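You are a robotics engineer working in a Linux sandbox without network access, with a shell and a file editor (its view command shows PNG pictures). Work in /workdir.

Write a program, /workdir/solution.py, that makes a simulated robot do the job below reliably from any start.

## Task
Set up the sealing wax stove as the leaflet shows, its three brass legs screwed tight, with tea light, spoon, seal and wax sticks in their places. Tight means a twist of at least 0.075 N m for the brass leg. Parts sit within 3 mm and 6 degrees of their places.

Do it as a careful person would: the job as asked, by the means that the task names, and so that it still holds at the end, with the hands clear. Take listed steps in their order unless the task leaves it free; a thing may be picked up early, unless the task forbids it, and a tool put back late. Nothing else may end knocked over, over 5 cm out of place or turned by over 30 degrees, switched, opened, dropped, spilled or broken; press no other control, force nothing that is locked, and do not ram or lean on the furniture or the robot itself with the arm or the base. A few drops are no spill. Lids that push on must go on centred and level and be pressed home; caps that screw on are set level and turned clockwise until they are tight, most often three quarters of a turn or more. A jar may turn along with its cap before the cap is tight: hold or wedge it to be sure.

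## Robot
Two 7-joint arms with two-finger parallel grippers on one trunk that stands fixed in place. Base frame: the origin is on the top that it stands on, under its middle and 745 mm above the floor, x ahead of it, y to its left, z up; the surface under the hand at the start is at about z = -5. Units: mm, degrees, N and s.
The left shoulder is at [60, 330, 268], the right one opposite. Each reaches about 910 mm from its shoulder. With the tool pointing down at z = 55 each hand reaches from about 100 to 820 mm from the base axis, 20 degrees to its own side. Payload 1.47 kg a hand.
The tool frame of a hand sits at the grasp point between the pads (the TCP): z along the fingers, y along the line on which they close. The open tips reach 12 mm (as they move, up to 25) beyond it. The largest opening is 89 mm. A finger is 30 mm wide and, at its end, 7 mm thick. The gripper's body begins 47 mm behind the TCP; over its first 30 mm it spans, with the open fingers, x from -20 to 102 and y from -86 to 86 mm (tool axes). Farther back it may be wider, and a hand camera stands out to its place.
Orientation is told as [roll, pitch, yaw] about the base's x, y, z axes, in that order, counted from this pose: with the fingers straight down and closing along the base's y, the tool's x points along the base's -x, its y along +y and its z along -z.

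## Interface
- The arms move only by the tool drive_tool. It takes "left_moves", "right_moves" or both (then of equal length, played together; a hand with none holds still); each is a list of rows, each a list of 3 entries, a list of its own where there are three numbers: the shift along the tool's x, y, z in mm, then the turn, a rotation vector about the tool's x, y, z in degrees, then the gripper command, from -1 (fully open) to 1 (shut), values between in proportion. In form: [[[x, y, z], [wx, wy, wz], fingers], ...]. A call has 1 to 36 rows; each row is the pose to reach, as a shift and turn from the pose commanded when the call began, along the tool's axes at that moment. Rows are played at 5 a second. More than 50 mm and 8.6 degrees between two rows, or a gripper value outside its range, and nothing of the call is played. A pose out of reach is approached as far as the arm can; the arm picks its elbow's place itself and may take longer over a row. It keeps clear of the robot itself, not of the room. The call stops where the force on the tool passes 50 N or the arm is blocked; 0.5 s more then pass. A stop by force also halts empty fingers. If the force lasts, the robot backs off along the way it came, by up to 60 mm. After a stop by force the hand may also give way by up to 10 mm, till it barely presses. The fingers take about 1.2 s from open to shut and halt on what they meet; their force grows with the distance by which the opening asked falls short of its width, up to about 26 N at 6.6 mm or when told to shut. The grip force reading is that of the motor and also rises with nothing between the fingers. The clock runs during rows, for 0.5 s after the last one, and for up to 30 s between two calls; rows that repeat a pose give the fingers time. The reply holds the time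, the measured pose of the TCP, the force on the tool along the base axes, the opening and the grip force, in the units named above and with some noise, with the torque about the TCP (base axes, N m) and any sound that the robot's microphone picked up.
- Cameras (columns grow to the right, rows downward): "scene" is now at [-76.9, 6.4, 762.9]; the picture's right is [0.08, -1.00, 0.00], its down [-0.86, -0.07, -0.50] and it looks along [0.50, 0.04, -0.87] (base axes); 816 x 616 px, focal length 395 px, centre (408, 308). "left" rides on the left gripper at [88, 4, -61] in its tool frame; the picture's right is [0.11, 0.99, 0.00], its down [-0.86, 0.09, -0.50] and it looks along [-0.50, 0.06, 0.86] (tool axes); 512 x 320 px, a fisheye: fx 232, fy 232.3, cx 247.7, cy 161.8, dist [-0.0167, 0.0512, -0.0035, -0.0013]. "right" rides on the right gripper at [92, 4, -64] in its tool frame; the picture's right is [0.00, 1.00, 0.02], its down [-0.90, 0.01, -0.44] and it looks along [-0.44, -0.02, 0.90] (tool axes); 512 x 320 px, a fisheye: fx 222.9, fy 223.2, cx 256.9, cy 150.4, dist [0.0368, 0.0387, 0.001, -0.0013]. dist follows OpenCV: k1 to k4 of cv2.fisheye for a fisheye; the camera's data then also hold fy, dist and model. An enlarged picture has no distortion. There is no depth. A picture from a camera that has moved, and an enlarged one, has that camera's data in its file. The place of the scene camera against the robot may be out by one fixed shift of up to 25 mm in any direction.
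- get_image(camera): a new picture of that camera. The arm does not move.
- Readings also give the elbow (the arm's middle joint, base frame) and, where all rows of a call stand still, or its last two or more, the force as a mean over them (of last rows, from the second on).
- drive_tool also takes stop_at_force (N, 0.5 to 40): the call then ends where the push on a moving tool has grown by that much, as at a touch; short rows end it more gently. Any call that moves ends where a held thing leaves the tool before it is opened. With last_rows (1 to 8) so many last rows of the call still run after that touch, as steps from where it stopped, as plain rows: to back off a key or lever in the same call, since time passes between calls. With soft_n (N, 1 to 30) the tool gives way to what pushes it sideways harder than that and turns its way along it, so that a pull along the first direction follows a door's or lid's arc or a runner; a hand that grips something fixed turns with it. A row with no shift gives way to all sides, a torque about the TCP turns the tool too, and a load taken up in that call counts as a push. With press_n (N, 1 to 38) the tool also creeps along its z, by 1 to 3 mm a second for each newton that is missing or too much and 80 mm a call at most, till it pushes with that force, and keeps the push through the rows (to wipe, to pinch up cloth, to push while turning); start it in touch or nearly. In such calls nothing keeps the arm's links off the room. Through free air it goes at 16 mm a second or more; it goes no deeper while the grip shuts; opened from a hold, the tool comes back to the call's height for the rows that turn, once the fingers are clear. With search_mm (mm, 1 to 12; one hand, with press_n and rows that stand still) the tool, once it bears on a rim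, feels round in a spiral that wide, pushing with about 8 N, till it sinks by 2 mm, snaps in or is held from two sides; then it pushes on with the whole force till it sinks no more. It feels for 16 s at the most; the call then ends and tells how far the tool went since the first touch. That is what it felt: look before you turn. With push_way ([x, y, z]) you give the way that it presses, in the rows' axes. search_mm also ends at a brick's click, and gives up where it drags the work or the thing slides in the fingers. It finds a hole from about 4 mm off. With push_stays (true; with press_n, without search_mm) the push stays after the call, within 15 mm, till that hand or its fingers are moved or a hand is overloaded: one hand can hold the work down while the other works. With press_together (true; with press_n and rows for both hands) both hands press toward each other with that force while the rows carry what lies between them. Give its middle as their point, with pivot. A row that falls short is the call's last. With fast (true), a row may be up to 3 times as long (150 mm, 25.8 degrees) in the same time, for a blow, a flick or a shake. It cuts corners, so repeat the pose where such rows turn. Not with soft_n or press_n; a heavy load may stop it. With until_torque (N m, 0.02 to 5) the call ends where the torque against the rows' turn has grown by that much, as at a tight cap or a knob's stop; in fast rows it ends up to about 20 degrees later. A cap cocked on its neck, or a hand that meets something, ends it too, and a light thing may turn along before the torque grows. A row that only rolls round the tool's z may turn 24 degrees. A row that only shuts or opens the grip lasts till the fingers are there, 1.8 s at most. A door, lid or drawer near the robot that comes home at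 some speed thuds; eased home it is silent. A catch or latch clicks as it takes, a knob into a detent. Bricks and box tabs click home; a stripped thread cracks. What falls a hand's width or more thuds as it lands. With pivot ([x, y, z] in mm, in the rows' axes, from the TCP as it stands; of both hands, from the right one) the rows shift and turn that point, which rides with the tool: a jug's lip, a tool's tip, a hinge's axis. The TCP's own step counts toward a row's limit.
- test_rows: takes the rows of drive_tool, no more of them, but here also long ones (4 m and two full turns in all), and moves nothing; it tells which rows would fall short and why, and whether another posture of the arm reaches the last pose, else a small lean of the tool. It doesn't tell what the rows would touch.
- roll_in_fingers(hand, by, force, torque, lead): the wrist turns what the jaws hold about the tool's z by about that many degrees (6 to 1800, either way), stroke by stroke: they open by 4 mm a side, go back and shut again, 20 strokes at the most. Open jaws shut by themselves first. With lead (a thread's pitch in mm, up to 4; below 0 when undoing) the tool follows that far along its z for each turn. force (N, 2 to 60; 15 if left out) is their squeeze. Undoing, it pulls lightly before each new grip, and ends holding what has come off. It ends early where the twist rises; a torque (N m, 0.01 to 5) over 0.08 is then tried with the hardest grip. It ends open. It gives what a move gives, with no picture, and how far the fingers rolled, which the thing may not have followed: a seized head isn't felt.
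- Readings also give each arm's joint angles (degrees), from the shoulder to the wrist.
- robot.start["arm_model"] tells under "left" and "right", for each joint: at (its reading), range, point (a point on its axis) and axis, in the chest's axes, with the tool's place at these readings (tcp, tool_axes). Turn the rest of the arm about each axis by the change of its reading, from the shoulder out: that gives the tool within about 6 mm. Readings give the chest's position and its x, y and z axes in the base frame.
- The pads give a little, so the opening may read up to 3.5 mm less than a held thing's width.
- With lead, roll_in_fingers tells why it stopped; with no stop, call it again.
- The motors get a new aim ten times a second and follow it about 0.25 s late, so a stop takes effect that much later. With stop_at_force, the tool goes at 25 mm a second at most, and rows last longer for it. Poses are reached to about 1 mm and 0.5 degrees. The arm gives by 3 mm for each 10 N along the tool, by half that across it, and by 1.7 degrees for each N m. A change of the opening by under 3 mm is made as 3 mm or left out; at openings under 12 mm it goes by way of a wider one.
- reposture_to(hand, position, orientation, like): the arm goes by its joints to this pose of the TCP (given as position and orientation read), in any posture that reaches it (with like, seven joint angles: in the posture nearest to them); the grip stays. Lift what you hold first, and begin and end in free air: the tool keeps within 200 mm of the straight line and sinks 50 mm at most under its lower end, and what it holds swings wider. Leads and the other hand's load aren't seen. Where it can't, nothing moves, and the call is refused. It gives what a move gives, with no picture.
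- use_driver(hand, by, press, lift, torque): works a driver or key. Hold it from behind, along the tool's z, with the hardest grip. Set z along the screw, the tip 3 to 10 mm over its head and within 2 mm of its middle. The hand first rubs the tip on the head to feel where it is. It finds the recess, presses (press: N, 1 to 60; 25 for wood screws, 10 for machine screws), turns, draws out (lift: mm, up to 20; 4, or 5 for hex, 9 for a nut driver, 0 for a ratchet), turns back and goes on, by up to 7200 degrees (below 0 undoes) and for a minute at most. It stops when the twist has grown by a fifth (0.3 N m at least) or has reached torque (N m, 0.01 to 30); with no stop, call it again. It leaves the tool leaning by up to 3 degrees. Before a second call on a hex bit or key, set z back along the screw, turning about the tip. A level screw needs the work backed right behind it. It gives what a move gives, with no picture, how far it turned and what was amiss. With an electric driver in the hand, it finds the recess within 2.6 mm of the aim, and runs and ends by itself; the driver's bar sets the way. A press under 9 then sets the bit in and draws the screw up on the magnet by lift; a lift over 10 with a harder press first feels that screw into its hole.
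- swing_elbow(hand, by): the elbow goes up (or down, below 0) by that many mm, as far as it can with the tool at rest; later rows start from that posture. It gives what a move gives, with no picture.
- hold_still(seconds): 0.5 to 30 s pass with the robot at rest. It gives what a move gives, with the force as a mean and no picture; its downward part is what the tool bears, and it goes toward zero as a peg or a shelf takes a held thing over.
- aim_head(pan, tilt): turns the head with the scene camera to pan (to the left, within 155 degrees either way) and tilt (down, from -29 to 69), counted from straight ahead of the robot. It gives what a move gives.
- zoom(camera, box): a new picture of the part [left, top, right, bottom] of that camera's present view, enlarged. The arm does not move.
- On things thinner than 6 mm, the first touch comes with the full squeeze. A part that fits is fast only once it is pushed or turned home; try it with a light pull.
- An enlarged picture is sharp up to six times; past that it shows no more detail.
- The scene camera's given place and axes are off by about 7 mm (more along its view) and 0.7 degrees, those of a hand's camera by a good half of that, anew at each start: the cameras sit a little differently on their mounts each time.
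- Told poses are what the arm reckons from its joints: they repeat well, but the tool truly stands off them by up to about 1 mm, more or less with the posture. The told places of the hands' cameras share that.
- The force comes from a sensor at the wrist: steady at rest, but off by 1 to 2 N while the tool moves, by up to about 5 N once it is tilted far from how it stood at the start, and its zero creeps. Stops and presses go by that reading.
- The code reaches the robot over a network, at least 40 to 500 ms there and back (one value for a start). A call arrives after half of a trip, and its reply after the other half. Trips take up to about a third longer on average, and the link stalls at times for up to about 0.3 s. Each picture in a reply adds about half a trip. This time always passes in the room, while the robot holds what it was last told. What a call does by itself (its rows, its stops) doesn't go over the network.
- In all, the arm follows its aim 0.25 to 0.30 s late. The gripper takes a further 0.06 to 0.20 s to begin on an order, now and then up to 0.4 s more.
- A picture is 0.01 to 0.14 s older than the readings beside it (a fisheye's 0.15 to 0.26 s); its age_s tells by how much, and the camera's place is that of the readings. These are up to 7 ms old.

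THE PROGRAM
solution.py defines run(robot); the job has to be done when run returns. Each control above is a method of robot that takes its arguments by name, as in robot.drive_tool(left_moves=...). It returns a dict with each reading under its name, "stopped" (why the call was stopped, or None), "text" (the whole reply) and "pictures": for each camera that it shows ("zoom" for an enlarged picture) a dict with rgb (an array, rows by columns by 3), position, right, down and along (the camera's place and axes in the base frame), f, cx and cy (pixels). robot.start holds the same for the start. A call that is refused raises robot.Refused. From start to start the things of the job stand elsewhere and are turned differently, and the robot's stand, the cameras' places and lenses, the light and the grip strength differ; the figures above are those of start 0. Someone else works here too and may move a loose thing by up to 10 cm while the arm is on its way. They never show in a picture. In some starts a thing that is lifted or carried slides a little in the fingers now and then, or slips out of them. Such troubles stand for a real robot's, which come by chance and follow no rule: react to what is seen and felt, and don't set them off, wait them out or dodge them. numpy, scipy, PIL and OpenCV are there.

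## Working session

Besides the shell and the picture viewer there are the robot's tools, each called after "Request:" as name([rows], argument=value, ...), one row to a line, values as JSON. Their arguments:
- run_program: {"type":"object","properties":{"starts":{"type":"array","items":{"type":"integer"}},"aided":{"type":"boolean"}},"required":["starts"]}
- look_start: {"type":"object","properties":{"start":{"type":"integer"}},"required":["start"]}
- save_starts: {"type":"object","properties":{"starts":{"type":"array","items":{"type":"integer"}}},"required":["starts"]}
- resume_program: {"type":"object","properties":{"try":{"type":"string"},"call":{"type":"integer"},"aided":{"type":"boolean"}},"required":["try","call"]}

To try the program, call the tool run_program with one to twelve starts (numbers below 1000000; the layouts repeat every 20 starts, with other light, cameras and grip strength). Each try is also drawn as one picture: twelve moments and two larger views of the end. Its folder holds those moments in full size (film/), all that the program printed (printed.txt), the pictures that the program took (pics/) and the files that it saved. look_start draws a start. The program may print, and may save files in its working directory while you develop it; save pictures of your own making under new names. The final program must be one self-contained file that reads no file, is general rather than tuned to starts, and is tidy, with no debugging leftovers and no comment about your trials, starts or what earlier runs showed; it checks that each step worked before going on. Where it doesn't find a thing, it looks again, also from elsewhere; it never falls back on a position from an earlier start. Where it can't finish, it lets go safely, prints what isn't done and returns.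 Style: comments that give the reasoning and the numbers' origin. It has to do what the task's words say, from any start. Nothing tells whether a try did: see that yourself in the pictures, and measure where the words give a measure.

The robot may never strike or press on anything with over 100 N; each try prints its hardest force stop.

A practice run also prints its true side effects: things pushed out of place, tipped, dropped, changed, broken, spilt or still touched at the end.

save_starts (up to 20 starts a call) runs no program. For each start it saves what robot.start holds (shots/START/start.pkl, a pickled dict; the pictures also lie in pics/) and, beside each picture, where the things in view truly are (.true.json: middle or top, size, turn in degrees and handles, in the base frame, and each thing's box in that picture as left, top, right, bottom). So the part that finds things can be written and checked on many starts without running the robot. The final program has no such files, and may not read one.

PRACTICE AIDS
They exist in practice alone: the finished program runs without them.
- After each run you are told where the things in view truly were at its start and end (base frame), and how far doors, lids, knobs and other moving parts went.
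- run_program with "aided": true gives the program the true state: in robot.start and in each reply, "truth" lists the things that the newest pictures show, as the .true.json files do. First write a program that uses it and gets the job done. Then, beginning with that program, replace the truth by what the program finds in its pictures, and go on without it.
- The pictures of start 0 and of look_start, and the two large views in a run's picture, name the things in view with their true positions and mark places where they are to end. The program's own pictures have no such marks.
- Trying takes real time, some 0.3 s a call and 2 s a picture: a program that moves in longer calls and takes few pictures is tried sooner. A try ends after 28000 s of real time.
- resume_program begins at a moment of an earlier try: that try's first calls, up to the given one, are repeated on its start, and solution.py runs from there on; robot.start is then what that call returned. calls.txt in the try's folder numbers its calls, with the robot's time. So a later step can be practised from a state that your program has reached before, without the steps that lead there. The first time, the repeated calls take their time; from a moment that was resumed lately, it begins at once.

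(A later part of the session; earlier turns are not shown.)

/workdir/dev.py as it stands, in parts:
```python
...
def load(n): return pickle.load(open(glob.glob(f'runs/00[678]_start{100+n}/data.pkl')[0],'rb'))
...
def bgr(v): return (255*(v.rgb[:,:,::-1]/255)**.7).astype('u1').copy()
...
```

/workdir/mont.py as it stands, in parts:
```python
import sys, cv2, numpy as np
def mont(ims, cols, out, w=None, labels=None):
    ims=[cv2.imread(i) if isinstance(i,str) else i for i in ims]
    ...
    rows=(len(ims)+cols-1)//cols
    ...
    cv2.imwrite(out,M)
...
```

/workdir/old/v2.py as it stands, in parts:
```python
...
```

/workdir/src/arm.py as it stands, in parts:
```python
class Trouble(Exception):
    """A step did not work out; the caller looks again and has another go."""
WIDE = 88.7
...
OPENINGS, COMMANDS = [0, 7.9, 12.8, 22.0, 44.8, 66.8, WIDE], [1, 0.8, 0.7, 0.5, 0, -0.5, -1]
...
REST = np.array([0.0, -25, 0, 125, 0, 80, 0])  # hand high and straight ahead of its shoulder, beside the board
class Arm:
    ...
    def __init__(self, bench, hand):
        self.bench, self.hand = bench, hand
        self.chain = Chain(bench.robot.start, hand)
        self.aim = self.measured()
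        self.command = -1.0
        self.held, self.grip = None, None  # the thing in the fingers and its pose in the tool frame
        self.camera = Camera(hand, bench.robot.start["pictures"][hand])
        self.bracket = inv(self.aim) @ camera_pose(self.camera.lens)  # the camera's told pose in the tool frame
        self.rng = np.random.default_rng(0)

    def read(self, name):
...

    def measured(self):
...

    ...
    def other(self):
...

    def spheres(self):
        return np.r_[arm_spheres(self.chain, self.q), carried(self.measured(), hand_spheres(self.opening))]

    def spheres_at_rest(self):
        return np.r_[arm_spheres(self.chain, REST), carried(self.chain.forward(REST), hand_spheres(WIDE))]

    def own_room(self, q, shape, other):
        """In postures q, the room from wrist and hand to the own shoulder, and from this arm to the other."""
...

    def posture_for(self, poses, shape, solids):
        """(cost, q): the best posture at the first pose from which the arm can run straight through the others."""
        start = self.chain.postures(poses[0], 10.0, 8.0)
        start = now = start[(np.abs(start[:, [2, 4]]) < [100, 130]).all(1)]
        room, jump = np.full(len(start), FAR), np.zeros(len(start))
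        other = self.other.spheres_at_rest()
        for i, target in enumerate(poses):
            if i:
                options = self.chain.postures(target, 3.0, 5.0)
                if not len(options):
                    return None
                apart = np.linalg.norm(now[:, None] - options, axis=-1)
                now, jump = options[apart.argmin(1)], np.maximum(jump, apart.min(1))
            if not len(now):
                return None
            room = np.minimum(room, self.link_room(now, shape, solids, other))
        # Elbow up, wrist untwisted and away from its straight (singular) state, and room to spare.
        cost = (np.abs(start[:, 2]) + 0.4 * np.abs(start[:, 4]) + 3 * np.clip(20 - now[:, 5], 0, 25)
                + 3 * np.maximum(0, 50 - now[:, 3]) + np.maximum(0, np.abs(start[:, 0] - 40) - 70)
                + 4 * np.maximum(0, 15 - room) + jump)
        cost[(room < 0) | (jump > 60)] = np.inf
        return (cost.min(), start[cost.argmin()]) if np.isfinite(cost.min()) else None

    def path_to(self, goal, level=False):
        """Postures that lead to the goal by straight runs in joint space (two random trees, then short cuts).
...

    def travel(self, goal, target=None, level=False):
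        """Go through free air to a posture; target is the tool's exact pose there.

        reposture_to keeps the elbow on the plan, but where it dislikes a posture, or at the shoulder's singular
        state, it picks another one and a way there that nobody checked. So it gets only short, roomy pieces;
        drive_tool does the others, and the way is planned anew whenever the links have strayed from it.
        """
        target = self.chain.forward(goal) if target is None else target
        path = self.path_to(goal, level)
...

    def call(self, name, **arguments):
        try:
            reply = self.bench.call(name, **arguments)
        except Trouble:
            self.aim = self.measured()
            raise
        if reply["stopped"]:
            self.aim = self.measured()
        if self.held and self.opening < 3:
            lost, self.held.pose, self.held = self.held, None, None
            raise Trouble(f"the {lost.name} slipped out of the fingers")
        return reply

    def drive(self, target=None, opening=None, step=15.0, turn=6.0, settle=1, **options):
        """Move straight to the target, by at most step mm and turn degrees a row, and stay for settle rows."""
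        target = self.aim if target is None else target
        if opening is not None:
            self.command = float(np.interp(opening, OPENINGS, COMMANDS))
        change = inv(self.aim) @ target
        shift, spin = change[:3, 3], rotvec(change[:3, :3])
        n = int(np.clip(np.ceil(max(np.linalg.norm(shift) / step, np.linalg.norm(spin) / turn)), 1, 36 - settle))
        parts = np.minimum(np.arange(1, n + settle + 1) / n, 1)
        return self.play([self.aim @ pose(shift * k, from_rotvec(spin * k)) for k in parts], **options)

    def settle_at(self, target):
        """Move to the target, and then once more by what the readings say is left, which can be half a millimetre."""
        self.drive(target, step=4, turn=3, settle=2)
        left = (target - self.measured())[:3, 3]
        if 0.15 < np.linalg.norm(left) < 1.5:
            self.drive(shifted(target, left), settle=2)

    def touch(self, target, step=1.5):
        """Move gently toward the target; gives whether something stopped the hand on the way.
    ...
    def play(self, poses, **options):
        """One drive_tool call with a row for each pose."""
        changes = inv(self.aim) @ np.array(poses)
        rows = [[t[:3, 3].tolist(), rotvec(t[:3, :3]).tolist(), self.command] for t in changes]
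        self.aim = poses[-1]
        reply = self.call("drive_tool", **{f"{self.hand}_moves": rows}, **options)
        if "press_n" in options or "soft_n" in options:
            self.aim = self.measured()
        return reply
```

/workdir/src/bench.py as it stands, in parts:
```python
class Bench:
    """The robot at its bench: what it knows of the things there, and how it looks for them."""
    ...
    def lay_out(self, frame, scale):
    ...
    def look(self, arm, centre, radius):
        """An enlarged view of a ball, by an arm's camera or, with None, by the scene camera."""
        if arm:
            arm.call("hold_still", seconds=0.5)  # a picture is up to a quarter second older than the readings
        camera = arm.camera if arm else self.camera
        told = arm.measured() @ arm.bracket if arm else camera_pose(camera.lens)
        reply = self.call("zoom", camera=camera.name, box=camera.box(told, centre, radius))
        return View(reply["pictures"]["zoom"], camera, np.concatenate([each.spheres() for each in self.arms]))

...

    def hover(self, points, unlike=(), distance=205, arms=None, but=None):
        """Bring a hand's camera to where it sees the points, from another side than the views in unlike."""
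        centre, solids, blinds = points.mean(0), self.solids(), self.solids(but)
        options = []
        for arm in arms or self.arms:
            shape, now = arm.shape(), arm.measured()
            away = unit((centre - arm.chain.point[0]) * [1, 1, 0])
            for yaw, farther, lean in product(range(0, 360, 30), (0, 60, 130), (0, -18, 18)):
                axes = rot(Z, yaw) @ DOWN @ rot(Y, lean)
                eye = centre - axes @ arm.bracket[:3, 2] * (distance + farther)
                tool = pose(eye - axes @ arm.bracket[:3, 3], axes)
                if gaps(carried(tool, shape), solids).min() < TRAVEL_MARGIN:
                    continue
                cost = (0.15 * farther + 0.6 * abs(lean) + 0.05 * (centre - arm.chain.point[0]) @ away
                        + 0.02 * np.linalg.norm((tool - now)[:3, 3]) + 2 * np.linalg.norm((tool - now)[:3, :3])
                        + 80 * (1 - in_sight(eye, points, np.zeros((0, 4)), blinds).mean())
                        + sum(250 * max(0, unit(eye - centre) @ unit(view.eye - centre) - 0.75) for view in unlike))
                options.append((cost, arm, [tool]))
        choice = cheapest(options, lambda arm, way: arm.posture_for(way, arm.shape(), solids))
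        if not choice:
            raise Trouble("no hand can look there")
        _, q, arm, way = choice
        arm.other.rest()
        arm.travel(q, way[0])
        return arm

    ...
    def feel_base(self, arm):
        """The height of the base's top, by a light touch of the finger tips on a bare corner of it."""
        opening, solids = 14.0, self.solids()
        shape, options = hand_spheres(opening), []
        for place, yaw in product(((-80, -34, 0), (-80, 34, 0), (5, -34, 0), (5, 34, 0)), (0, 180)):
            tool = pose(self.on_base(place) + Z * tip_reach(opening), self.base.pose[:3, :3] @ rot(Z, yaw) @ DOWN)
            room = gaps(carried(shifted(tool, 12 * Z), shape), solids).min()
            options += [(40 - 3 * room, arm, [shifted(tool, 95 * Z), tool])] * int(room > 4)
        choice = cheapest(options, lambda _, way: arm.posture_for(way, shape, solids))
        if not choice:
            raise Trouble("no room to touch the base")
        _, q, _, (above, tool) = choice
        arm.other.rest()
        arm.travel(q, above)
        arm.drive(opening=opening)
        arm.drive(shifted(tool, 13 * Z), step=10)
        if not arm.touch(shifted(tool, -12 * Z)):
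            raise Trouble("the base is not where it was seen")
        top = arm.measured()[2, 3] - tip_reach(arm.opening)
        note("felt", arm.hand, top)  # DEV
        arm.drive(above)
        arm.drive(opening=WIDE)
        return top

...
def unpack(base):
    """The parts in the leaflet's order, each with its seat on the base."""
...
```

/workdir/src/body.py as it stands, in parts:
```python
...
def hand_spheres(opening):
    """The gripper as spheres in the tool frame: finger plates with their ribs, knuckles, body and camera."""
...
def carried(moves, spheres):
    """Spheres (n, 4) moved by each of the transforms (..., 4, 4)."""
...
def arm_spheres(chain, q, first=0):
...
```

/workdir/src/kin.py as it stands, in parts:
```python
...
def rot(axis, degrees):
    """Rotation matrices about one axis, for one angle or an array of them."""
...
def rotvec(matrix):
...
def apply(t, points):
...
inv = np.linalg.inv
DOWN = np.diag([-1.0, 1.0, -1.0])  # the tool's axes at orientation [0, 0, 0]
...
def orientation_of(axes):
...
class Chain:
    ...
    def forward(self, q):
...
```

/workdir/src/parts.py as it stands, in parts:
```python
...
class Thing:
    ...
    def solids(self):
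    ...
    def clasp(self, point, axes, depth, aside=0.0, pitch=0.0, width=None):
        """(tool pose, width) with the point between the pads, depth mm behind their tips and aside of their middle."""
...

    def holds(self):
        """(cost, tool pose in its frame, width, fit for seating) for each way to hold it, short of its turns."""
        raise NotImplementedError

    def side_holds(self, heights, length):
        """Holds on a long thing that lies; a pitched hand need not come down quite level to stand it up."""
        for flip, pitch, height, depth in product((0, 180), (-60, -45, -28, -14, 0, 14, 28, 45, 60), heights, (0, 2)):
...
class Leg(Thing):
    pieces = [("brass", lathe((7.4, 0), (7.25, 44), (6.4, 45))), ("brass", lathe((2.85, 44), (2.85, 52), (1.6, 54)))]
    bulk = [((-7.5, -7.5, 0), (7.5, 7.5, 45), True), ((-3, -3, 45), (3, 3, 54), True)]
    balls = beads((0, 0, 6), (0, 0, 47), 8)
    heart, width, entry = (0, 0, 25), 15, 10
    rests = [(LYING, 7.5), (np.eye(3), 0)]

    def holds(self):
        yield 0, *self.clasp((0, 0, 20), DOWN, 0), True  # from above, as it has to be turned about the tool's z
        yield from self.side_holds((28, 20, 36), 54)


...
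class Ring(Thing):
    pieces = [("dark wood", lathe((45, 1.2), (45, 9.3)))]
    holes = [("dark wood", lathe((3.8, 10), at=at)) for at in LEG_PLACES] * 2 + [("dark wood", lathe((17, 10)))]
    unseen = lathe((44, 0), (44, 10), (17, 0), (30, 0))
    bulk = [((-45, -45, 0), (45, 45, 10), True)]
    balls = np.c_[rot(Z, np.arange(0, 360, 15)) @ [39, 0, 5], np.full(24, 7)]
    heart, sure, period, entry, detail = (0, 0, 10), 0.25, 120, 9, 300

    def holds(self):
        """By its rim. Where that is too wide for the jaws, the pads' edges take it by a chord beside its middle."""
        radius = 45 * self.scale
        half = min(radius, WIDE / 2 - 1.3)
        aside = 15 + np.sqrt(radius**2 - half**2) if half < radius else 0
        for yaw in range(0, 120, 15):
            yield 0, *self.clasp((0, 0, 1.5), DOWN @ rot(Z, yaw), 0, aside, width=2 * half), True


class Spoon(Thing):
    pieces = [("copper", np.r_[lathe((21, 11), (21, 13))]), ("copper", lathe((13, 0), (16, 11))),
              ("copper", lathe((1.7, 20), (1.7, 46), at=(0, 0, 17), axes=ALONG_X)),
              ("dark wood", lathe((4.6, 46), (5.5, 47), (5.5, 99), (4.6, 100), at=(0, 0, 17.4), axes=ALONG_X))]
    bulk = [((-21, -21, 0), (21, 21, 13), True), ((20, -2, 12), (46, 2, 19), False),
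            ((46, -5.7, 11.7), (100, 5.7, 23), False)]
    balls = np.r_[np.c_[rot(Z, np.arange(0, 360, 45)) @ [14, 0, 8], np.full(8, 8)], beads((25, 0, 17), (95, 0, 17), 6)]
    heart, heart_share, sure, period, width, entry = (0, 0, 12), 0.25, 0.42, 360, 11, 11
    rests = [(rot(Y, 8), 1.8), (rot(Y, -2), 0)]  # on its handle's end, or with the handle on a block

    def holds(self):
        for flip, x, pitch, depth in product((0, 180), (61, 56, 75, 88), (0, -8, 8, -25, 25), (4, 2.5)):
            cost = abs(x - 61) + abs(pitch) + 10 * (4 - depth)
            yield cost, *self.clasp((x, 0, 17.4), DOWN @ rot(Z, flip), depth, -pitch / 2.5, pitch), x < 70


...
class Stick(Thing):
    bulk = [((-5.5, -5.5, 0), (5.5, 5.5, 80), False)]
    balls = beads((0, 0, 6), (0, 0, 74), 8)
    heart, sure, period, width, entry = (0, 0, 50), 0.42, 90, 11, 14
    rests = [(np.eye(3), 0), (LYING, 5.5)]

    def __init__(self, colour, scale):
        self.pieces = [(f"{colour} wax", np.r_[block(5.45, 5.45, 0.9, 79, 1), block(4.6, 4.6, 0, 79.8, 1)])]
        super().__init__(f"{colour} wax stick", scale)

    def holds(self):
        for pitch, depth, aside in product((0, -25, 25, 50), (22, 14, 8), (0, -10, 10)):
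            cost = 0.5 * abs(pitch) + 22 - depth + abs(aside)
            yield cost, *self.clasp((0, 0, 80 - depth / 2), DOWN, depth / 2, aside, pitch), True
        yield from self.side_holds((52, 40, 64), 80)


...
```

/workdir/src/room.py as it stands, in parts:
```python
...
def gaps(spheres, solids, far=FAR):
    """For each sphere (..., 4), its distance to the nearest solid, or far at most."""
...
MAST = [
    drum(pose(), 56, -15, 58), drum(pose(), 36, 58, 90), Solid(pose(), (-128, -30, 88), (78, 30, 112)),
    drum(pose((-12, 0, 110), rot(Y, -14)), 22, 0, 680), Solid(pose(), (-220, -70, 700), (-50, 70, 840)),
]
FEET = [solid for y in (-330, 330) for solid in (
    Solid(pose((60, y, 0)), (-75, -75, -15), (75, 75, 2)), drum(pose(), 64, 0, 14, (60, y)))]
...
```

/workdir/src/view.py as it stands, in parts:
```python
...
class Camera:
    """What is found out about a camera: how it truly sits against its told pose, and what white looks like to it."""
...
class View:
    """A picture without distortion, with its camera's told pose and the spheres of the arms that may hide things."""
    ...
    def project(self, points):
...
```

```bash
cd /workdir; grep '^#' runs/013_start102/log.txt | grep -v 'stray\|found\|grip change\| near \|line up' | cut -c1-130 | head -120
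```

```text
#37 calib [321.38   6.41  29.75] 0.94
#52 felt left 31.32
#62 felt right 31.72
#64 calib [321.38   6.4   31.52] 0.94
#80 [18] locate brass leg 0.78 [202.4 142.3  17.7] tilt 90.0 err [-0.6  0.3 -0.3] tt 90
#80 pick brass leg left [193.06 139.93  41.2 ] [  -0.     45.01 -165.74] open 30.15 q [103.32 -26.1   -3.27 168.43 -45.23  68.48 1
#141 TROUBLE the left arm does not keep to its way
#148 [19] locate brass leg 0.81 [202.  142.4  17.8] tilt 91.5 err [-1.   0.4 -0.2] tt 90
#148 pick brass leg left [192.1  139.88  40.97] [   0.     46.47 -165.72] open 30.15 q [101.67 -24.35  -0.08 167.97 -44.55  68.5  
#160 put brass leg False [340.14 260.96  45.91] [  -0.  -45. -100.] open 30.15 q [-13.85  -6.71  -0.32 153.72  45.75  64.15  33.5 
#168 [21] held brass leg 0.57 [336.8 238.2  43. ] tilt 0.3 err [-0.2  0.2 -0. ] tt 1
#184 [22] locate brass leg 0.50 [336.3 237.7  36.3] tilt 0.3 err [ 0.3 -0.3  0.3] tt 0
#203 [24] locate brass leg 0.48 [336.1 238.   36.2] tilt 0.1 err [0.1 0.  0.2] tt 0
#211 [26] locate brass leg 0.51 [336.1 237.8  36.3] tilt 0.1 err [ 0.1 -0.2  0.3] tt 0
#211 pick brass leg left [336.03 237.85  54.72] [-0.04 -0.12 -4.4 ] open 30.15 q [  18.35  -31.13    0.13  157.84    0.09   53.17 
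#222 put brass leg True [319.96  84.7   75.46] [  -0.     -0.   -163.96] open 30.15 q [ 45.48 -17.43  -2.08 144.86  -0.78  52.56  
#228 [28] held brass leg 0.43 [316.3  83.6  66.1] tilt 19.3 err [-4.7 -1.4 -5.9] tt 0
#233 [29] held brass leg 0.63 [326.1  87.3  77. ] tilt 18.9 err [ 0.1  0.3 -0. ] tt 19
#238 [30] held brass leg 0.40 [319.7  84.6  72.1] tilt 0.2 err [-0.3  0.6  0.1] tt 0
#242 short of seat 3.39
#263 [31] seated brass leg 0.47 [319.6  84.9  57.3] tilt 0.2 err [-0.4 -0.1  0.3] tt 0
#263 seated? [-0.39  0.18  0.27] 0.17
#270 [32] locate brass leg 0.83 [271.1 297.2  17.2] tilt 88.4 err [ 0.1  0.2 -0.8] tt 90
#270 pick brass leg left [271.49 299.27  39.74] [  0.   -12.44  79.04] open 30.15 q [ 32.68 -47.55 -12.21 172.28 -24.49  60.07 -63
#280 put brass leg False [339.99 260.13  34.77] [ 0. 76. 80.] open 30.15 q [ -26.98   21.29    0.14  140.52   51.     87.2  -165.5
#286 [34] held brass leg 0.45 [336.1 238.3  42.7] tilt 0.4 err [ 0.1 -0.7  0.7] tt 2
#303 [35] locate brass leg 0.48 [336.5 239.   36.3] tilt 0.4 err [-0.5  0.   0.3] tt 0
#323 [37] locate brass leg 0.45 [336.1 238.7  36.3] tilt 0.2 err [-0.9 -0.3  0.3] tt 0
#415 TROUBLE the brass leg is nowhere to be seen
#509 TROUBLE the brass leg is nowhere to be seen
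#604 [39] locate brass leg 0.51 [336.  237.7  36.8] tilt 5.9 err [-1.  -1.3  0.8] tt 0
#604 pick brass leg left [336.51 239.49  55.19] [-0.22  5.85 70.77] open 30.15 q [  13.51  -30.94   -0.02  157.4     7.21   54.13 
#614 put brass leg True [349.45  35.69  75.46] [  -0.     -0.   -178.96] open 30.15 q [ 45.46  -6.58   0.02 134.34   0.01  52.23  
#674 TROUBLE the left arm does not keep to its way
#674 put brass leg False [422.75 140.34  54.7 ] [   0.    0. -165.] open 30.00 q [ 21.84  -0.8    5.77 139.32   0.12  41.47  42.5 
#680 [41] held brass leg 0.44 [422.2 140.3  42.2] tilt 5.6 err [0.2 0.3 0.2] tt 6
#685 [42] held brass leg 0.39 [423.  140.5  42.5] tilt 0.3 err [-0.   0.5  0.5] tt 1
#700 [43] locate brass leg 0.83 [234.6 111.1  18.1] tilt 89.3 err [-0.4  0.1  0.1] tt 90
#700 pick brass leg right [232.55 116.57  40.76] [  0.   -13.26 -69.71] open 30.15 q [ 71.75  17.8    1.32 110.85  -9.48  62.31 -3
#715 put brass leg False [ 326.23 -178.44   42.31] [ -0.  76. -60.] open 30.15 q [ -11.21   23.09    3.01  135.33   49.03   89.01 
#723 [45] held brass leg 0.50 [ 314.9 -158.8   41.9] tilt 0.3 err [-0.1  0.2  0.9] tt 1
#741 [46] locate brass leg 0.56 [ 315.3 -158.9   36.3] tilt 0.4 err [0.3 0.1 0.3] tt 0
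#741 pick brass leg right [ 315.36 -158.96   54.75] [ -0.01  -0.35 145.85] open 30.15 q [ 32.53 -26.95   1.01 154.83   0.99  52.25
#751 put brass leg True [292.26  34.66  75.46] [  -0.     -0.   -178.96] open 30.15 q [ 57.96  -2.97  -0.46 130.42  -0.04  52.55  
#756 [48] held brass leg 0.42 [283.1  34.6  67.1] tilt 18.2 err [-9.9 -0.4 -5.9] tt 0
#761 [49] held brass leg 0.53 [302.2  34.7  75.3] tilt 18.4 err [ 0.2 -0.3  0.3] tt 18
#766 [50] held brass leg 0.43 [285.7  34.7  63.8] tilt 24.3 err [-6.3 -0.3 -9.2] tt 0
#771 [51] held brass leg 0.59 [302.   34.7  78.2] tilt 24.0 err [0.  0.7 0.2] tt 24
#775 short of seat 3.20
#796 [52] seated brass leg 0.52 [292.3  34.6  57.5] tilt 0.1 err [0.3 0.6 0.5] tt 0
#796 seated? [ 0.   -0.08  0.54] 0.07
#804 [53] locate tea light 0.80 [470.7 -44.7  18.4] tilt 0.1 err [-0.3  0.3  0.4] tt 0
#804 pick tea light right [479.76 -44.54  44.6 ] [0.05 0.12 1.16] open 51.85 q [  33.79   14.06    0.38  116.73    0.03   49.28 -1
#814 put tea light True [314.31  45.2   57.78] [  -0.     -0.   -133.96] open 51.85 q [ 52.18   2.52   3.7  127.6   -0.22  49.89  
#822 [55] held tea light 0.37 [319.4  51.1  31. ] tilt 5.1 err [ -0.6  -0.9 -14. ] tt 0
#827 [56] held tea light 0.35 [321.6  51.2  44.2] tilt 0.1 err [ -0.4   0.2 -13.8] tt 5
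#830 short of seat -2.31
#839 [57] seated tea light 0.41 [321.2  51.6  32.5] tilt 1.0 err [0.2 0.6 0.5] tt 0
#839 seated? [ 0.66 -0.13  0.94] 0.95
#848 [58] locate stove ring 0.68 [446.6 300.   15.8] tilt 0.4 err [-0.4 -0.   0.8] tt 0
#848 pick stove ring left [446.55 300.03  26.2 ] [  0.05  -0.43 -70.98] open 88.70 q [  6.01  -4.74  -1.76 143.96   0.34  40.56 11
#859 put stove ring True [320.56  51.68  89.15] [  -0.     -0.   -133.96] open 88.70 q [ 42.86 -13.78   3.89 139.24   1.13  54.51 
#864 [60] held stove ring 0.43 [320.2  51.5  93.3] tilt 0.1 err [0.2 0.5 0.3] tt 1
#868 short of seat -0.01
#877 [61] seated stove ring 0.22 [318.9  53.3  74.9] tilt 4.7 err [-2.1  2.3  4.9] tt 52
#877 seated? [-1.62  1.59 -3.78] 5.14
#884 [62] locate stove ring 0.00 [320.6  51.7  78.7] tilt 0.0 err [-0.4  0.7  8.7] tt 52
#930 [64] locate stove ring 0.00 [275.8  45.5  36.2] tilt 0.0 err [-45.2  -5.5 -33.8] tt 52
#1020 [66] locate stove ring 0.00 [250.4  30.   15.5] tilt 0.0 err [-70.6 -21.  -54.5] tt 52
#1120 TROUBLE the stove ring is nowhere to be seen
#1162 [68] locate stove ring 0.00 [275.9  45.5  36.2] tilt 0.0 err [-45.1  -5.5 -33.8] tt 52
#1258 TROUBLE the stove ring is nowhere to be seen
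#1297 [70] locate stove ring 0.13 [371.8 123.4  18.7] tilt 6.9 err [ 50.8  72.4 -51.3] tt 52
#1400 [72] locate stove ring 0.00 [250.8  30.7  15.5] tilt 0.0 err [-70.2 -20.3 -54.5] tt 52
#1499 TROUBLE the stove ring is nowhere to be seen
#1506 [73] locate spoon 0.59 [ 417.  -174.4   21.3] tilt 1.2 err [-0.   0.6 -1.7] tt 2
#1506 pick spoon right [ 424.36 -128.96   49.35] [   0.83  -25.94 -100.04] open 26.38 q [ 40.45  13.62  -1.01 116.7  -18.02  70.36
#1514 TROUBLE the spoon is no longer where it was
#1521 [75] locate spoon 0.69 [ 417.2 -174.8   22.9] tilt 1.8 err [ 0.2  0.2 -0.1] tt 2
#1521 pick spoon right [ 420.59 -155.5    49.98] [ -0.99   1.46 -98.74] open 26.38 q [ 26.33  -5.08  -1.48 139.59   2.28  45.52 -5
#1532 put spoon True [321.6   -5.86 110.42] [ 0.   -0.   91.04] open 26.38 q [ 46.96  -8.62   3.97 130.14   0.7   58.48 139.5 ]
#1538 [77] held spoon 0.48 [321.7  14.4 100.7] tilt 0.3 err [-0.3  0.4 -0.3] tt 1
#1541 short of seat -1.03
#1551 [78] seated spoon 0.42 [324.1  13.6  82.5] tilt 6.6 err [1.1 0.6 0.5] tt 21
#1551 seated? [ 2.85 -0.84 -1.32] 8.30
#1559 [79] locate spoon 0.60 [323.7  13.1  82.4] tilt 19.0 err [0.7 0.1 0.4] tt 21
#1559 pick spoon right [331.11  -2.65 107.8 ] [19.02  0.99 85.32] open 26.38 q [ 41.52   6.68   0.24 114.77  13.58  73.06 131.  ]
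#1572 put spoon True [321.51  -1.14 110.42] [ 0.   -0.   91.04] open 26.38 q [ 51.7   -7.91  -0.19 129.42  -0.03  58.49 140.5 ]
#1577 [81] held spoon 0.45 [320.9  14.   99.5] tilt 1.2 err [-0.1 -0.  -0.5] tt 2
#1580 short of seat -1.49
#1590 [82] seated spoon 0.40 [324.4  13.6  82.6] tilt 6.0 err [0.4 0.6 0.6] tt 21
#1590 seated? [ 3.22 -0.78 -1.25] 7.62
#1598 [83] locate spoon 0.61 [323.9  13.2  82.5] tilt 19.5 err [-0.1  0.2  0.5] tt 21
#1598 pick spoon right [331.52  -2.56 107.87] [19.45  1.02 85.42] open 26.38 q [ 38.28   7.1    3.44 114.3   13.39  73.45 131.  ]
#1608 put spoon True [321.51  -1.14 110.42] [ 0.   -0.   91.04] open 26.38 q [ 51.7   -7.91  -0.19 129.42  -0.03  58.49 140.5 ]
#1613 [85] held spoon 0.45 [321.   14.  100.1] tilt 0.1 err [-0.   0.   0.1] tt 1
#1616 short of seat -0.85
#1626 [86] seated spoon 0.41 [324.5  14.2  82.5] tilt 7.1 err [0.5 0.2 0.5] tt 21
#1626 seated? [ 3.25 -0.25 -1.32] 8.31
#1634 [87] locate seal 0.59 [ 208.1 -286.5   47.8] tilt 0.1 err [ 0.1 -0.5  0.8] tt 0
#1634 pick seal left [ 208.07 -286.46   81.33] [   0.      0.05 -171.09] open 38.64 q [75.35 34.9   1.65 76.33 -1.07 68.77 86.  ]
#1648 put seal True [296.29 -67.65  95.47] [ -0.    -0.   166.04] open 30.64 q [ 49.6    1.26   9.73 122.54  -0.25  56.21  45.5 ]
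#1654 [89] held seal 0.40 [295.8 -68.2  74.5] tilt 0.3 err [-0.2 -0.2  0.5] tt 0
#1658 short of seat -0.30
#1668 [90] seated seal 0.62 [295.9 -68.   62.1] tilt 0.6 err [-0.1  0.   0.1] tt 0
#1668 seated? [-0.39 -0.34  0.17] 0.58
#1676 [91] locate red wax stick 0.48 [ 247.4 -263.7   51.5] tilt 0.1 err [0.4 0.3 3.5] tt 0
#1676 pick red wax stick left [ 247.41 -263.78   92.9 ] [ -0.07  -0.06 121.58] open 26.38 q [70.49 32.25  2.76 79.86 -1.64 68.01 1
#1692 TROUBLE the fingers missed the red wax stick
#1703 [93] locate red wax stick 0.48 [ 247.7 -264.1   48.4] tilt 0.0 err [ 0.7 -0.1  0.4] tt 0
#1703 pick red wax stick left [ 247.71 -264.09   89.84] [  -0.03    0.03 -102.11] open 26.38 q [ 72.12  32.36   0.47  80.15  -0.27
#1716 put red wax stick True [356.29 -45.81  97.38] [  -0.     -0.   -178.96] open 26.38 q [ 47.74   3.6    4.09 118.25  -0.3   58
#1725 [95] held red wax stick 0.47 [356.3 -45.9  75.4] tilt 0.2 err [0.3 0.1 0.4] tt 0
#1728 short of seat -1.29
#1738 [96] seated red wax stick 0.71 [356.9 -46.1  54.8] tilt 0.7 err [-0.1 -0.1 -0.2] tt 0
#1738 seated? [ 0.61 -0.25 -1.19] 1.98
#1746 [97] locate blue wax stick 0.65 [ 269.3 -224.1   48.4] tilt 0.4 err [ 0.3 -0.1  0.4] tt 0
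#1746 pick blue wax stick right [ 269.56 -223.98   89.87] [ 0.32  0.19 88.56] open 26.38 q [ 26.41 -47.89   0.38 162.98   0.3   65
#1757 put blue wax stick True [356.87 -77.88  97.38] [ 0.   -0.   91.04] open 26.38 q [ 41.24 -13.13  -0.87 136.38  -0.23  56.76 1
#1762 [99] held blue wax stick 0.59 [356.6 -77.3  75. ] tilt 0.2 err [-0.4 -0.3  0. ] tt 0
```

```bash
cd /workdir
wc -l v7.py v8.py; cat v8.py | cut -c1-220; grep -A8 '^#848 pick' runs/013_start102/log.txt | cut -c1-140 | tail -3; tail -3 runs/013_start102/log.txt | cut -c1-200; ls -la --time-style=full-iso runs/013_start102 runs/012_start102 | head -30; grep -n 'sound\|heard\|thud' runs/013_start1*/log.txt | cut -c1-60,150-300 | head
```

```text
  10 v7.py
   9 v8.py
  19 total
from dev import *
ims=[]
for n in range(20):
    d=load(n); c=CAL[n]; T=truth(d); s=c['s']; B=inv(c['F']@pose([0,20*s,-22*s]))
    P=np.array([apply(B,t['centre']) for t in d['start']['truth'] if t['name'][:3] not in('lea','gre','mar')])
    print(n,'%.2f'%s,apply(B,T['leaflet']['centre']).round(),T['leaflet']['yaw']-T['marble stove base']['yaw'],'tea',apply(B,T['tea light']['centre']).round(),'span',P.min(0)[:2].round(),P.max(0)[:2].round())
    if n in(4,0,2):
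        d,c,V=views(n); ims+=[bgr(v) for v in V if v.tag=='tea light'][:1]+[bgr(V[0])[:,100:716]]
mont(ims,6,'pics/m.png',300)
    855 drive l 2366.0 [446.5, 300.1, 44.3] [-0.2, -0.4, -71.3] F [-0.4, 0.0, 0.0] [0.01, -0.07, 0.02] w 88.8 0.1 q7 112.7   
    856 drive l 2368.2 [446.5, 300.3, 26.4] [-0.2, -0.4, -71.3] F [0.0, -0.3, 0.1] [0.05, -0.02, 0.02] w 88.8 0.0 q7 112.9   
    857 drive l 2370.2 [446.2, 300.3, 26.8] [0.2, -0.5, -70.9] F [-0.1, 0.0, 1.3] [0.01, 0.02, 0.02] w 82.0 27.0 q7 113.3   
#1776 [100] seated blue wax stick 0.71 [357.4 -77.9  54.8] tilt 0.4 err [ 0.4  0.1 -0.2] tt 0
#1776 seated? [ 0.49  0.03 -1.16] 2.59
#1776 END [np.True_, False, np.True_, np.True_, np.False_, np.False_, np.True_, np.True_, np.True_] cpu 859.74
runs/012_start102:
total 13048
drwxr-xr-x  4 agent agent     4096 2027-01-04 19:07:47.443975576 +0000 .
drwxr-xr-x 35 agent agent     4096 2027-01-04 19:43:06.663880405 +0000 ..
-rw-r--r--  1 agent agent     1521 1970-01-01 00:00:00.000000000 +0000 calls.txt
-rw-r--r--  1 agent agent 11967651 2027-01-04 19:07:39.283975943 +0000 data.pkl
drwxr-xr-x  2 agent agent     4096 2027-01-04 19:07:47.435975577 +0000 film
-rw-r--r--  1 agent agent  1328733 1970-01-01 00:00:00.000000000 +0000 film.png
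-rw-r--r--  1 agent agent     5291 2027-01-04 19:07:37.183976037 +0000 log.txt
drwxr-xr-x  2 agent agent     4096 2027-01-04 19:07:39.265191179 +0000 pics
-rw-r--r--  1 agent agent        0 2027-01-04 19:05:38.372448298 +0000 printed.txt
-rw-r--r--  1 agent agent    31374 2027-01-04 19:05:37.947558063 +0000 solution.py

runs/013_start102:
total 24460
drwxr-xr-x  4 agent agent     4096 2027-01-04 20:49:56.583700324 +0000 .
drwxr-xr-x 35 agent agent     4096 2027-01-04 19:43:06.663880405 +0000 ..
-rw-r--r--  1 agent agent    41006 1970-01-01 00:00:00.000000000 +0000 calls.txt
drwxr-xr-x  2 agent agent     4096 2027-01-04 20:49:56.387700332 +0000 film
-rw-r--r--  1 agent agent  1323729 1970-01-01 00:00:00.000000000 +0000 film.png
-rw-r--r--  1 agent agent 18851974 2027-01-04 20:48:46.031703492 +0000 keep.pkl
-rw-r--r--  1 agent agent   143654 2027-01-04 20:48:46.015703493 +0000 log.txt
drwxr-xr-x  2 agent agent    36864 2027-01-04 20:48:45.861035606 +0000 pics
-rw-r--r--  1 agent agent        0 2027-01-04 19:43:02.224823831 +0000 printed.txt
-rw-r--r--  1 agent agent  4525999 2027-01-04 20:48:46.019703492 +0000 shots.pkl
-rw-r--r--  1 agent agent    87617 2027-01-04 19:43:01.788614531 +0000 solution.py
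```

```bash
cd /workdir; for d in runs/007* runs/008* runs/009* runs/013*; do echo $d $(stat -c %y $d/solution.py | cut -c12-19) $(stat -c %y $d/printed.txt | cut -c12-19) $(stat -c %y $d/pics | cut -c12-19) $(stat -c %y $d/film | cut -c12-19) $(wc -l < $d/calls.txt) $(ls $d/pics | grep -c png) $(tail -1 $d/calls.txt | cut -c1-40); done; df -h . | tail -1; nproc
```

```text
runs/007_start100 18:36:53 18:36:53 18:38:31 18:38:37 100 37 100 155.7 s reposture_to
runs/007_start101 18:37:18 18:37:19 18:38:45 18:38:50 96 37 96 138.3 s reposture_to
runs/007_start102 18:36:35 18:36:36 18:38:36 18:38:47 99 37 99 205.4 s reposture_to
runs/007_start103 18:36:36 18:36:37 18:38:14 18:38:21 97 37 97 148.8 s reposture_to
runs/007_start104 18:36:36 18:36:36 18:38:18 18:38:25 96 37 96 165.6 s reposture_to
runs/007_start105 18:37:05 18:37:05 18:38:33 18:38:39 93 37 93 142.3 s reposture_to
runs/007_start106 18:36:58 18:36:59 18:38:30 18:38:37 96 37 96 150.1 s reposture_to
runs/007_start107 18:37:07 18:37:07 18:38:42 18:38:49 89 37 89 165.8 s reposture_to
runs/007_start109 18:36:34 18:36:35 18:38:01 18:38:08 83 35 83 130.6 s reposture_to
runs/008_start110 18:39:14 18:39:14 18:40:37 18:40:47 91 37 91 128.8 s reposture_to
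runs/008_start111 18:39:14 18:39:15 18:40:45 18:40:53 87 37 87 136.7 s reposture_to
runs/008_start112 18:39:43 18:39:43 18:41:28 18:41:36 100 37 100 165.8 s reposture_to
runs/008_start114 18:39:37 18:39:37 18:41:21 18:41:29 99 37 99 171.2 s reposture_to
runs/008_start115 18:39:39 18:39:40 18:41:16 18:41:23 97 37 97 152.1 s reposture_to
runs/008_start116 18:39:59 18:40:00 18:41:46 18:41:55 101 35 101 172.3 s reposture_to
runs/008_start117 18:39:11 18:39:11 18:40:49 18:40:56 94 37 94 152.7 s reposture_to
runs/008_start118 18:39:14 18:39:14 18:40:50 18:40:56 93 37 93 148.8 s reposture_to
runs/008_start119 18:39:36 18:39:36 18:41:27 18:41:35 110 37 110 178.0 s reposture_to
runs/009_start102 18:48:33 18:48:34 18:52:19 18:52:30 72 31 72 192.8 s zoom
runs/013_start102 19:43:01 19:43:02 20:48:45 20:49:56 1776 480 1776 4342.7 s zoom
runs/013_start113 19:43:06 19:43:07 20:22:09 20:22:57 1187 270 1187 2426.8 s zoom
/dev/vda        252G  3.1G   79G   4% /
2
```

```bash
cd /workdir; cat >> dev.py <<'E'
def note(*a): pass
judge=trace=note
def keep(n,run=None):
    d=sorted(glob.glob(f'runs/{run or "*"}_start{n}'))[-1]; return pickle.load(open(d+'/keep.pkl','rb'))
def kviews(k):
    V=[]
    for w in k['views']:
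        c=Camera(w['cam'][0],None); c.mount,c.white=w['cam'][1:]; T=w['told']
        V.append(View(dict(rgb=cv2.imdecode(w['png'],1),f=w['f'],cx=w['centre'][0]+.5,cy=w['centre'][1]+.5,position=T[:3,3],right=T[:3,0],down=T[:3,1],along=T[:3,2]),c,w['arms'].astype(float)))
    return V
class FakeRobot:
    def __init__(s,start): s.start=start
_ST={}
def kbench(k):
    if not _ST: _ST.update(load(0)['start'])
    b=Bench(FakeRobot(_ST)); b.readings.update(k['readings']); b.lay_out(k['base'],k['s']); b.things=unpack(b.base)
    for t,p,d in zip(b.things,k['poses'],k['done']): t.pose,t.done=p,d
    for a,g in zip(b.arms,k['grips']): a.grip=g; a.aim=a.measured()
    return b,b.things[k['i']]
E
cat > w1.py <<'E'
from dev import *
for n in (113,102):
  for i,k in enumerate(keep(n)):
    if k['tag']=='near' and k['i']==4:
        b,t=kbench(k); g=inv(k['at'])@b.arms[0].measured(); print(n,i,np.degrees(np.arctan2(g[1,1],g[0,1]))%120)
E
python w1.py; grep -h 'fingers rolled' runs/013*/log.txt | grep -o 'fingers rolled.\{30\}'
```

```text
113 69 104.84113267154561
113 71 89.81954243947476
113 76 89.80160854672052
113 79 75.21145897110966
102 59 44.62268528551297
fingers rolled: 63.0', 'strokes: 3', 'stoppe
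fingers rolled: 183.0', 'strokes: 4', 'stopp
fingers rolled: 1032.0', 'strokes: 8', 'stop
fingers rolled: 1047.0', 'strokes: 8', 'stop
fingers rolled: 10.0', 'strokes: 2', 'stoppe
fingers rolled: 1.0', 'strokes: 2', 'stopped
```

```bash
cd /workdir
python - <<'E'
import re
def sub(f,a,b,n=1):
    s=open(f).read(); assert s.count(a)>=1,(f,a); assert n==0 or s.count(a)==n,(f,a,s.count(a)); open(f,'w').write(s.replace(a,b))
open('ed.py','w').write('''def sub(f,a,b,n=1):
    f='src/'+f+'.py' if '.' not in f else f
    s=open(f).read(); assert s.count(a)>=1,(f,a); assert n==0 or s.count(a)==n,(f,a,s.count(a)); open(f,'w').write(s.replace(a,b))
def between(f,a,b,new):
    f='src/'+f+'.py' if '.' not in f else f
    s=open(f).read(); assert s.count(a)==1,(f,a,s.count(a)); i=s.index(a); j=s.index(b,i+1) if b else len(s); open(f,'w').write(s[:i]+new+s[j:])
''')
from ed import *
sub('arm','''        self.command = -1.0
''','''        self.asked = WIDE  # the opening last asked for
''')
sub('arm','''    def spheres(self):
        return np.r_[arm_spheres(self.chain, self.q), carried(self.measured(), hand_spheres(self.opening))]

    def spheres_at_rest(self):
        return np.r_[arm_spheres(self.chain, REST), carried(self.chain.forward(REST), hand_spheres(WIDE))]
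''','''    def spheres(self, laden=True):
        shape = self.shape() if laden else hand_spheres(self.opening)
        return np.r_[arm_spheres(self.chain, self.q), carried(self.measured(), shape)]

    def spheres_aside(self):
        """Where the arm is while the other one works: at rest, unless it holds something."""
        if self.held:
            return self.spheres()
        return np.r_[arm_spheres(self.chain, REST), carried(self.chain.forward(REST), hand_spheres(WIDE))]
''')
sub('arm','self.other.spheres_at_rest()','self.other.spheres_aside()')
sub('arm','def posture_for(self, poses, shape, solids):','def posture_for(self, poses, shape, solids, stay=0.0):')
sub('arm','''run straight through the others."""''','''run straight through the others.

        stay is the cost of each degree by which it differs from the present posture.
        """''')
sub('arm','''15 - room) + jump)''','''15 - room) + jump + stay * np.linalg.norm(start - self.q, axis=1))''')
between('arm','    def travel(self','    def call(self','''    def travel(self, goal, way, level=False):
        """Go through free air to the first pose of a way, in the posture goal or another that serves the way.

        reposture_to keeps the elbow on the plan, but where it dislikes a posture, or at the shoulder's singular
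        state, it picks another one and a way there that nobody checked. So it gets only short, roomy pieces;
        drive_tool does the others, and the way is planned anew whenever the links have strayed from it.
        """
        path, stuck = self.path_to(goal, level), 0
        for _ in range(40):
            start, shape = self.q, hand_spheres(self.opening)
            pieces = np.ceil(np.abs((path[0] - start) / [45, 45, 45, 45, 60, 60, 170]).max() + 1e-6)
            run = np.linspace(start, start + (path[0] - start) / pieces, 12)
            body = np.concatenate([arm_spheres(self.chain, run, 1), carried(self.chain.forward(run), shape)], 1)
            roomy = (min(self.own_room(run, shape, self.other.spheres()).min(), gaps(body, MAST + FEET).min()) > 38
                     and abs(run[-1, 1]) > 7 and abs(run[-1, 5]) > 10)
            if not roomy:
                pieces = np.ceil(np.abs((path[0] - start) / [30, 30, 30, 30, 40, 40, 50]).max() + 1e-6)
            q = start + (path[0] - start) / pieces
            path = path[1:] if pieces == 1 else path
            if roomy:
                self.aim = self.chain.forward(q) if path else way[0]
                reply = self.call("reposture_to", hand=self.hand, position=self.aim[:3, 3].tolist(),
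                                  orientation=orientation_of(self.aim[:3, :3]).tolist(), like=q.tolist())
            else:
                track = list(self.chain.forward(np.linspace(start, q, min(int(np.abs(q - start).sum() / 5) + 3, 35))))
                reply = self.play(track[1:] + ([] if path else [way[0]]))
            if reply["stopped"]:
                raise Trouble(reply["stopped"])
            if np.linalg.norm((self.measured() - self.aim)[:3, 3]) > 6:
                self.aim = self.measured()
                raise Trouble(f"the {self.hand} arm fell short")
            if not path:
                return
            if pieces > 1 and np.linalg.norm(self.q - start) < 0.2 * np.linalg.norm(q - start):
                # What is left is a swing of the elbow, which drive_tool does not make.
                stuck += 1
                note("stuck", self.q, path[0], len(path))  # DEV
                choice = self.posture_for(way, self.shape(), self.bench.solids(), stay=3)
                if stuck > 3 or not choice:
                    break
                goal = choice[1]
            elif np.abs(arm_spheres(self.chain, self.q, 2) - arm_spheres(self.chain, q, 2)).max() < 8:
                continue
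            path = self.path_to(goal, level)
        raise Trouble(f"the {self.hand} arm does not keep to its way")

    def rest(self):
        """Make way for the other arm and for the scene camera."""
        goal = np.r_[REST[:6], np.clip(self.q[6], -150, 150)]
        if not self.held and np.abs(self.q - goal)[:6].max() > 8:
            self.travel(goal, [self.chain.forward(goal)])

''')
sub('arm','if self.held and self.opening < 3:','if self.held and self.opening < self.asked + 3:')
sub('arm','''        if opening is not None:
            self.command = float(np.interp(opening, OPENINGS, COMMANDS))
''','''        self.asked = self.asked if opening is None else opening
''')
sub('arm','''        rows = [[t[:3, 3].tolist(), rotvec(t[:3, :3]).tolist(), self.command] for t in changes]
''','''        command = float(np.interp(self.asked, OPENINGS, COMMANDS))
        rows = [[t[:3, 3].tolist(), rotvec(t[:3, :3]).tolist(), command] for t in changes]
''')
sub('arm','''        self.drive(target, step=4, turn=3, settle=2)
        left''','''        if self.touch(target, 4):
            raise Trouble(f"the {self.hand} hand met something")
        left''')
sub('bench','arm.travel(q, way[0])','arm.travel(q, way)')
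sub('bench','arm.travel(q, above)','arm.travel(q, [above, tool])')
sub('bench','each.spheres() for each','each.spheres(False) for each')
sub('bench','arms=None, but=None):','arms=None, but=None, slant=0):')
sub('bench','''            shape, now = arm.shape(), arm.measured()
''','''            shape, now, other = arm.shape(), arm.measured(), arm.other.spheres(False)[:None if arm.other.held else 0]
''')
sub('bench','rot(Y, lean)','rot(Y, lean - slant)')
sub('bench','np.zeros((0, 4)), blinds','other, blinds')
between('parts','''    def holds(self):
        """By its rim.''','class Spoon','''    def holds(self):
        for yaw in range(15, 120, 30):  # the jaws measure it 3 mm narrower in these directions, just within their span
            yield 0, *self.clasp((0, 0, 1.5), DOWN @ rot(Z, yaw), 0), True


''')
sub('parts','heart, sure, period, entry, detail = (0, 0, 10), 0.25, 120, 9, 300','heart, sure, period, width, entry, detail = (0, 0, 10), 0.25, 120, 87, 9, 300')
sub('parts','0.42, 90, 11, 14','0.42, 90, 11, 15')
sub('parts','''    bulk = [((-7.5, -7.5, 0)''','''    bulk = [((-7.5, -7.5, 0)''')
E
cat > w2.py <<'E'
from dev import *
ims=[]
for n,I in ((102,(22,35,37,39,31,28,55,57)),(113,(21,55,65,67))):
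    K=keep(n)
    for i in I:
        k=K[i]; b,t=kbench(k)
        for v in kviews(k):
            px=v.project(apply(k['at'],t.points)); c=(px.min(0)+px.max(0))/2; h=np.ptp(px,axis=0).max()*.65; s=100/h
            ims.append(cv2.warpAffine(bgr(v),np.array([[s,0,100-s*c[0]],[0,s,100-s*c[1]]]),(200,200),flags=cv2.INTER_CUBIC))
mont(ims,8,'pics/m.png',200)
E
python w2.py
```

```text
(no output)
```

View /workdir/pics/m.png

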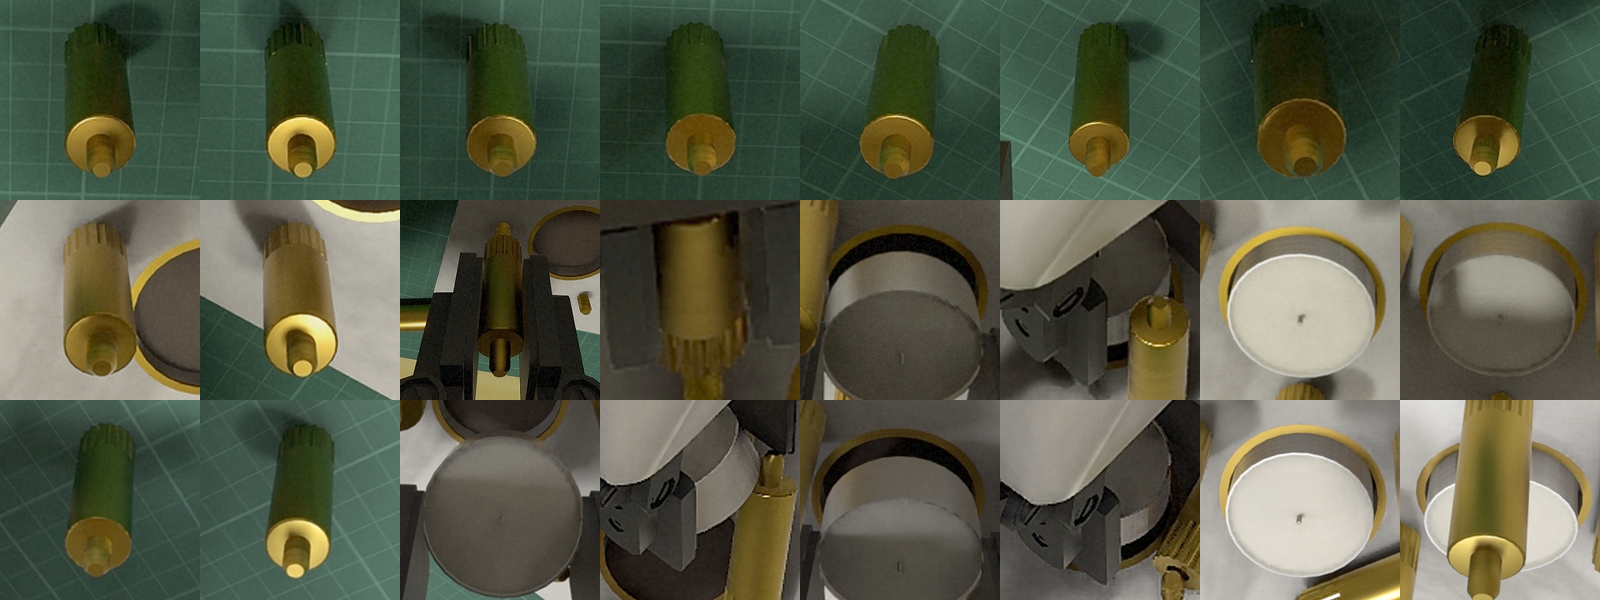

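```bash
cd /workdir; cat v2.py | cut -c1-250; echo ----; cat v4.py | cut -c1-250; echo ---; cat v6.py | cut -c1-250
```

```text
from dev import *
from multiprocessing import Pool
def one(n):
    cv2.setNumThreads(1); t0=time.time()
    d,c,V=views(n); b,o,floors,solids=fixed(c); out=[]
    for v in V:
        for t in v.truth:
            if min(np.linalg.norm(np.subtract(t['centre'],u['centre'])) for u in d['start']['truth']+[dict(centre=[0,0,999],name=t['name'])] if u['name']==t['name'])>4: out=[f'MOVED {t["name"]}']
    for name,t in kit(c['s']).items():
        R=distinct(t,sum((search(t,v,floors,solids,3 if name[0:2]=='br' else 1) for v in V if v.tag=='tile'),[]),4 if name[:2]=='br' else 2,181)
        T=[u['centre'] for u in d['start']['truth'] if u['name']==name] or [[0,0,999]]
        out.append(name[:3]+' '+' '.join('%d%s'%(r*100,'' if e<3 else '(%d)'%e if e<15 else 'X') for r,at in R for e in [np.linalg.norm(apply(at,mid(t))-T,axis=1).min()]))
    return f'{n} %.0fs '%(time.time()-t0)+' | '.join(out)
if __name__=='__main__':
    for l in Pool(2).imap(one,[int(a) for a in sys.argv[1:]] or range(20)): print(l)
----
from dev import *
from multiprocessing import Pool
def one(n):
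    cv2.setNumThreads(1); t0=time.time()
    d,c,V=views(n); b,o,floors,solids=fixed(c); K=kit(c['s']); out=[]; ims=[]
    for S in (d['start'],pickle.load(open(f'shots/{n}/start.pkl','rb'))):
        v=View(S['pictures']['scene'],Camera('scene',None)); out.append('%d'%np.linalg.norm((spot_base(v,rough_base(v))-c['F'])[:2,3]))
    H=[v for v in V if v.tag in K]; i=0
    while i<len(H)-1:
        v,w=H[i:i+2]; aim=[u.on_level([256,256],20) for u in (v,w)]
        if v.tag!=w.tag or np.linalg.norm(aim[0]-aim[1])>(25 if v.tag[:2]=='br' else 90): i+=1; continue
        i+=2; t=K[v.tag]; T=np.array([u['centre'] for u in d['start']['truth'] if u['name']==v.tag])
        R=[triangulate(t,[v,w],at,floors,solids) for _,at in search(t,v,floors,solids,2)]
        if not R: out.append(v.tag[:3]+' none'); continue
        r,at=max(R,key=lambda p:p[0]); e=apply(at,mid(t))-T; e=e[np.linalg.norm(e,axis=1).argmin()]
        out.append('%s %d %.1f/%.1f'%(v.tag[:3],r*100,np.hypot(*e[:2]),e[2])); ims.append((np.linalg.norm(e),r,f'{n} {v.tag[:3]}',[draw(t,u,at,solids) for u in (v,w)],e,at,[resid(t,u,at,solids) for u in (v,w)]))
    return f'{n} %.0fs '%(time.time()-t0)+' | '.join(out),ims
if __name__=='__main__':
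    A=[]
    for l,ims in Pool(2).imap(one,[int(a) for a in sys.argv[1:]] or range(20)): print(l); A+=ims
    pickle.dump(A,open('pics/fits.pkl','wb'))
---
from dev import *
A=pickle.load(open('pics/fits.pkl','rb'))
for k,f,bins in (('bra',lambda p:p[:,2],[0,.1,12,30,43.9,45.01,51.9,53.9,55]),('red',lambda p:p[:,2],[0,.7,20,40,60,79.3,81]),('blu',lambda p:p[:,2],[0,.7,20,40,60,79.3,81]),('tea',lambda p:p[:,2],[0,20]),('woo',lambda p:np.hypot(p[:,0],p[:,1])+(p[:,
    B=[a for a in A if a[2].endswith(k)]; R=np.concatenate([r for a in B for r in a[6]]); i=np.digitize(f(R),bins)
    E=np.array([a[4] for a in B]); print(k,'z %.2f+-%.2f'%(E[:,2].mean(),E[:,2].std()),'worst',[(a[2],round(float(a[0]),1)) for a in sorted(B,key=first)[-2:]],'low',[(a[2],int(100*a[1])) for a in sorted(B,key=lambda a:a[1])[:3]],'tilt',np.percentile(
    print('    ',' '.join('%g:%.2f'%(bins[j-1],np.median(R[i==j,3])) for j in range(1,len(bins)) if (i==j).any()))
```

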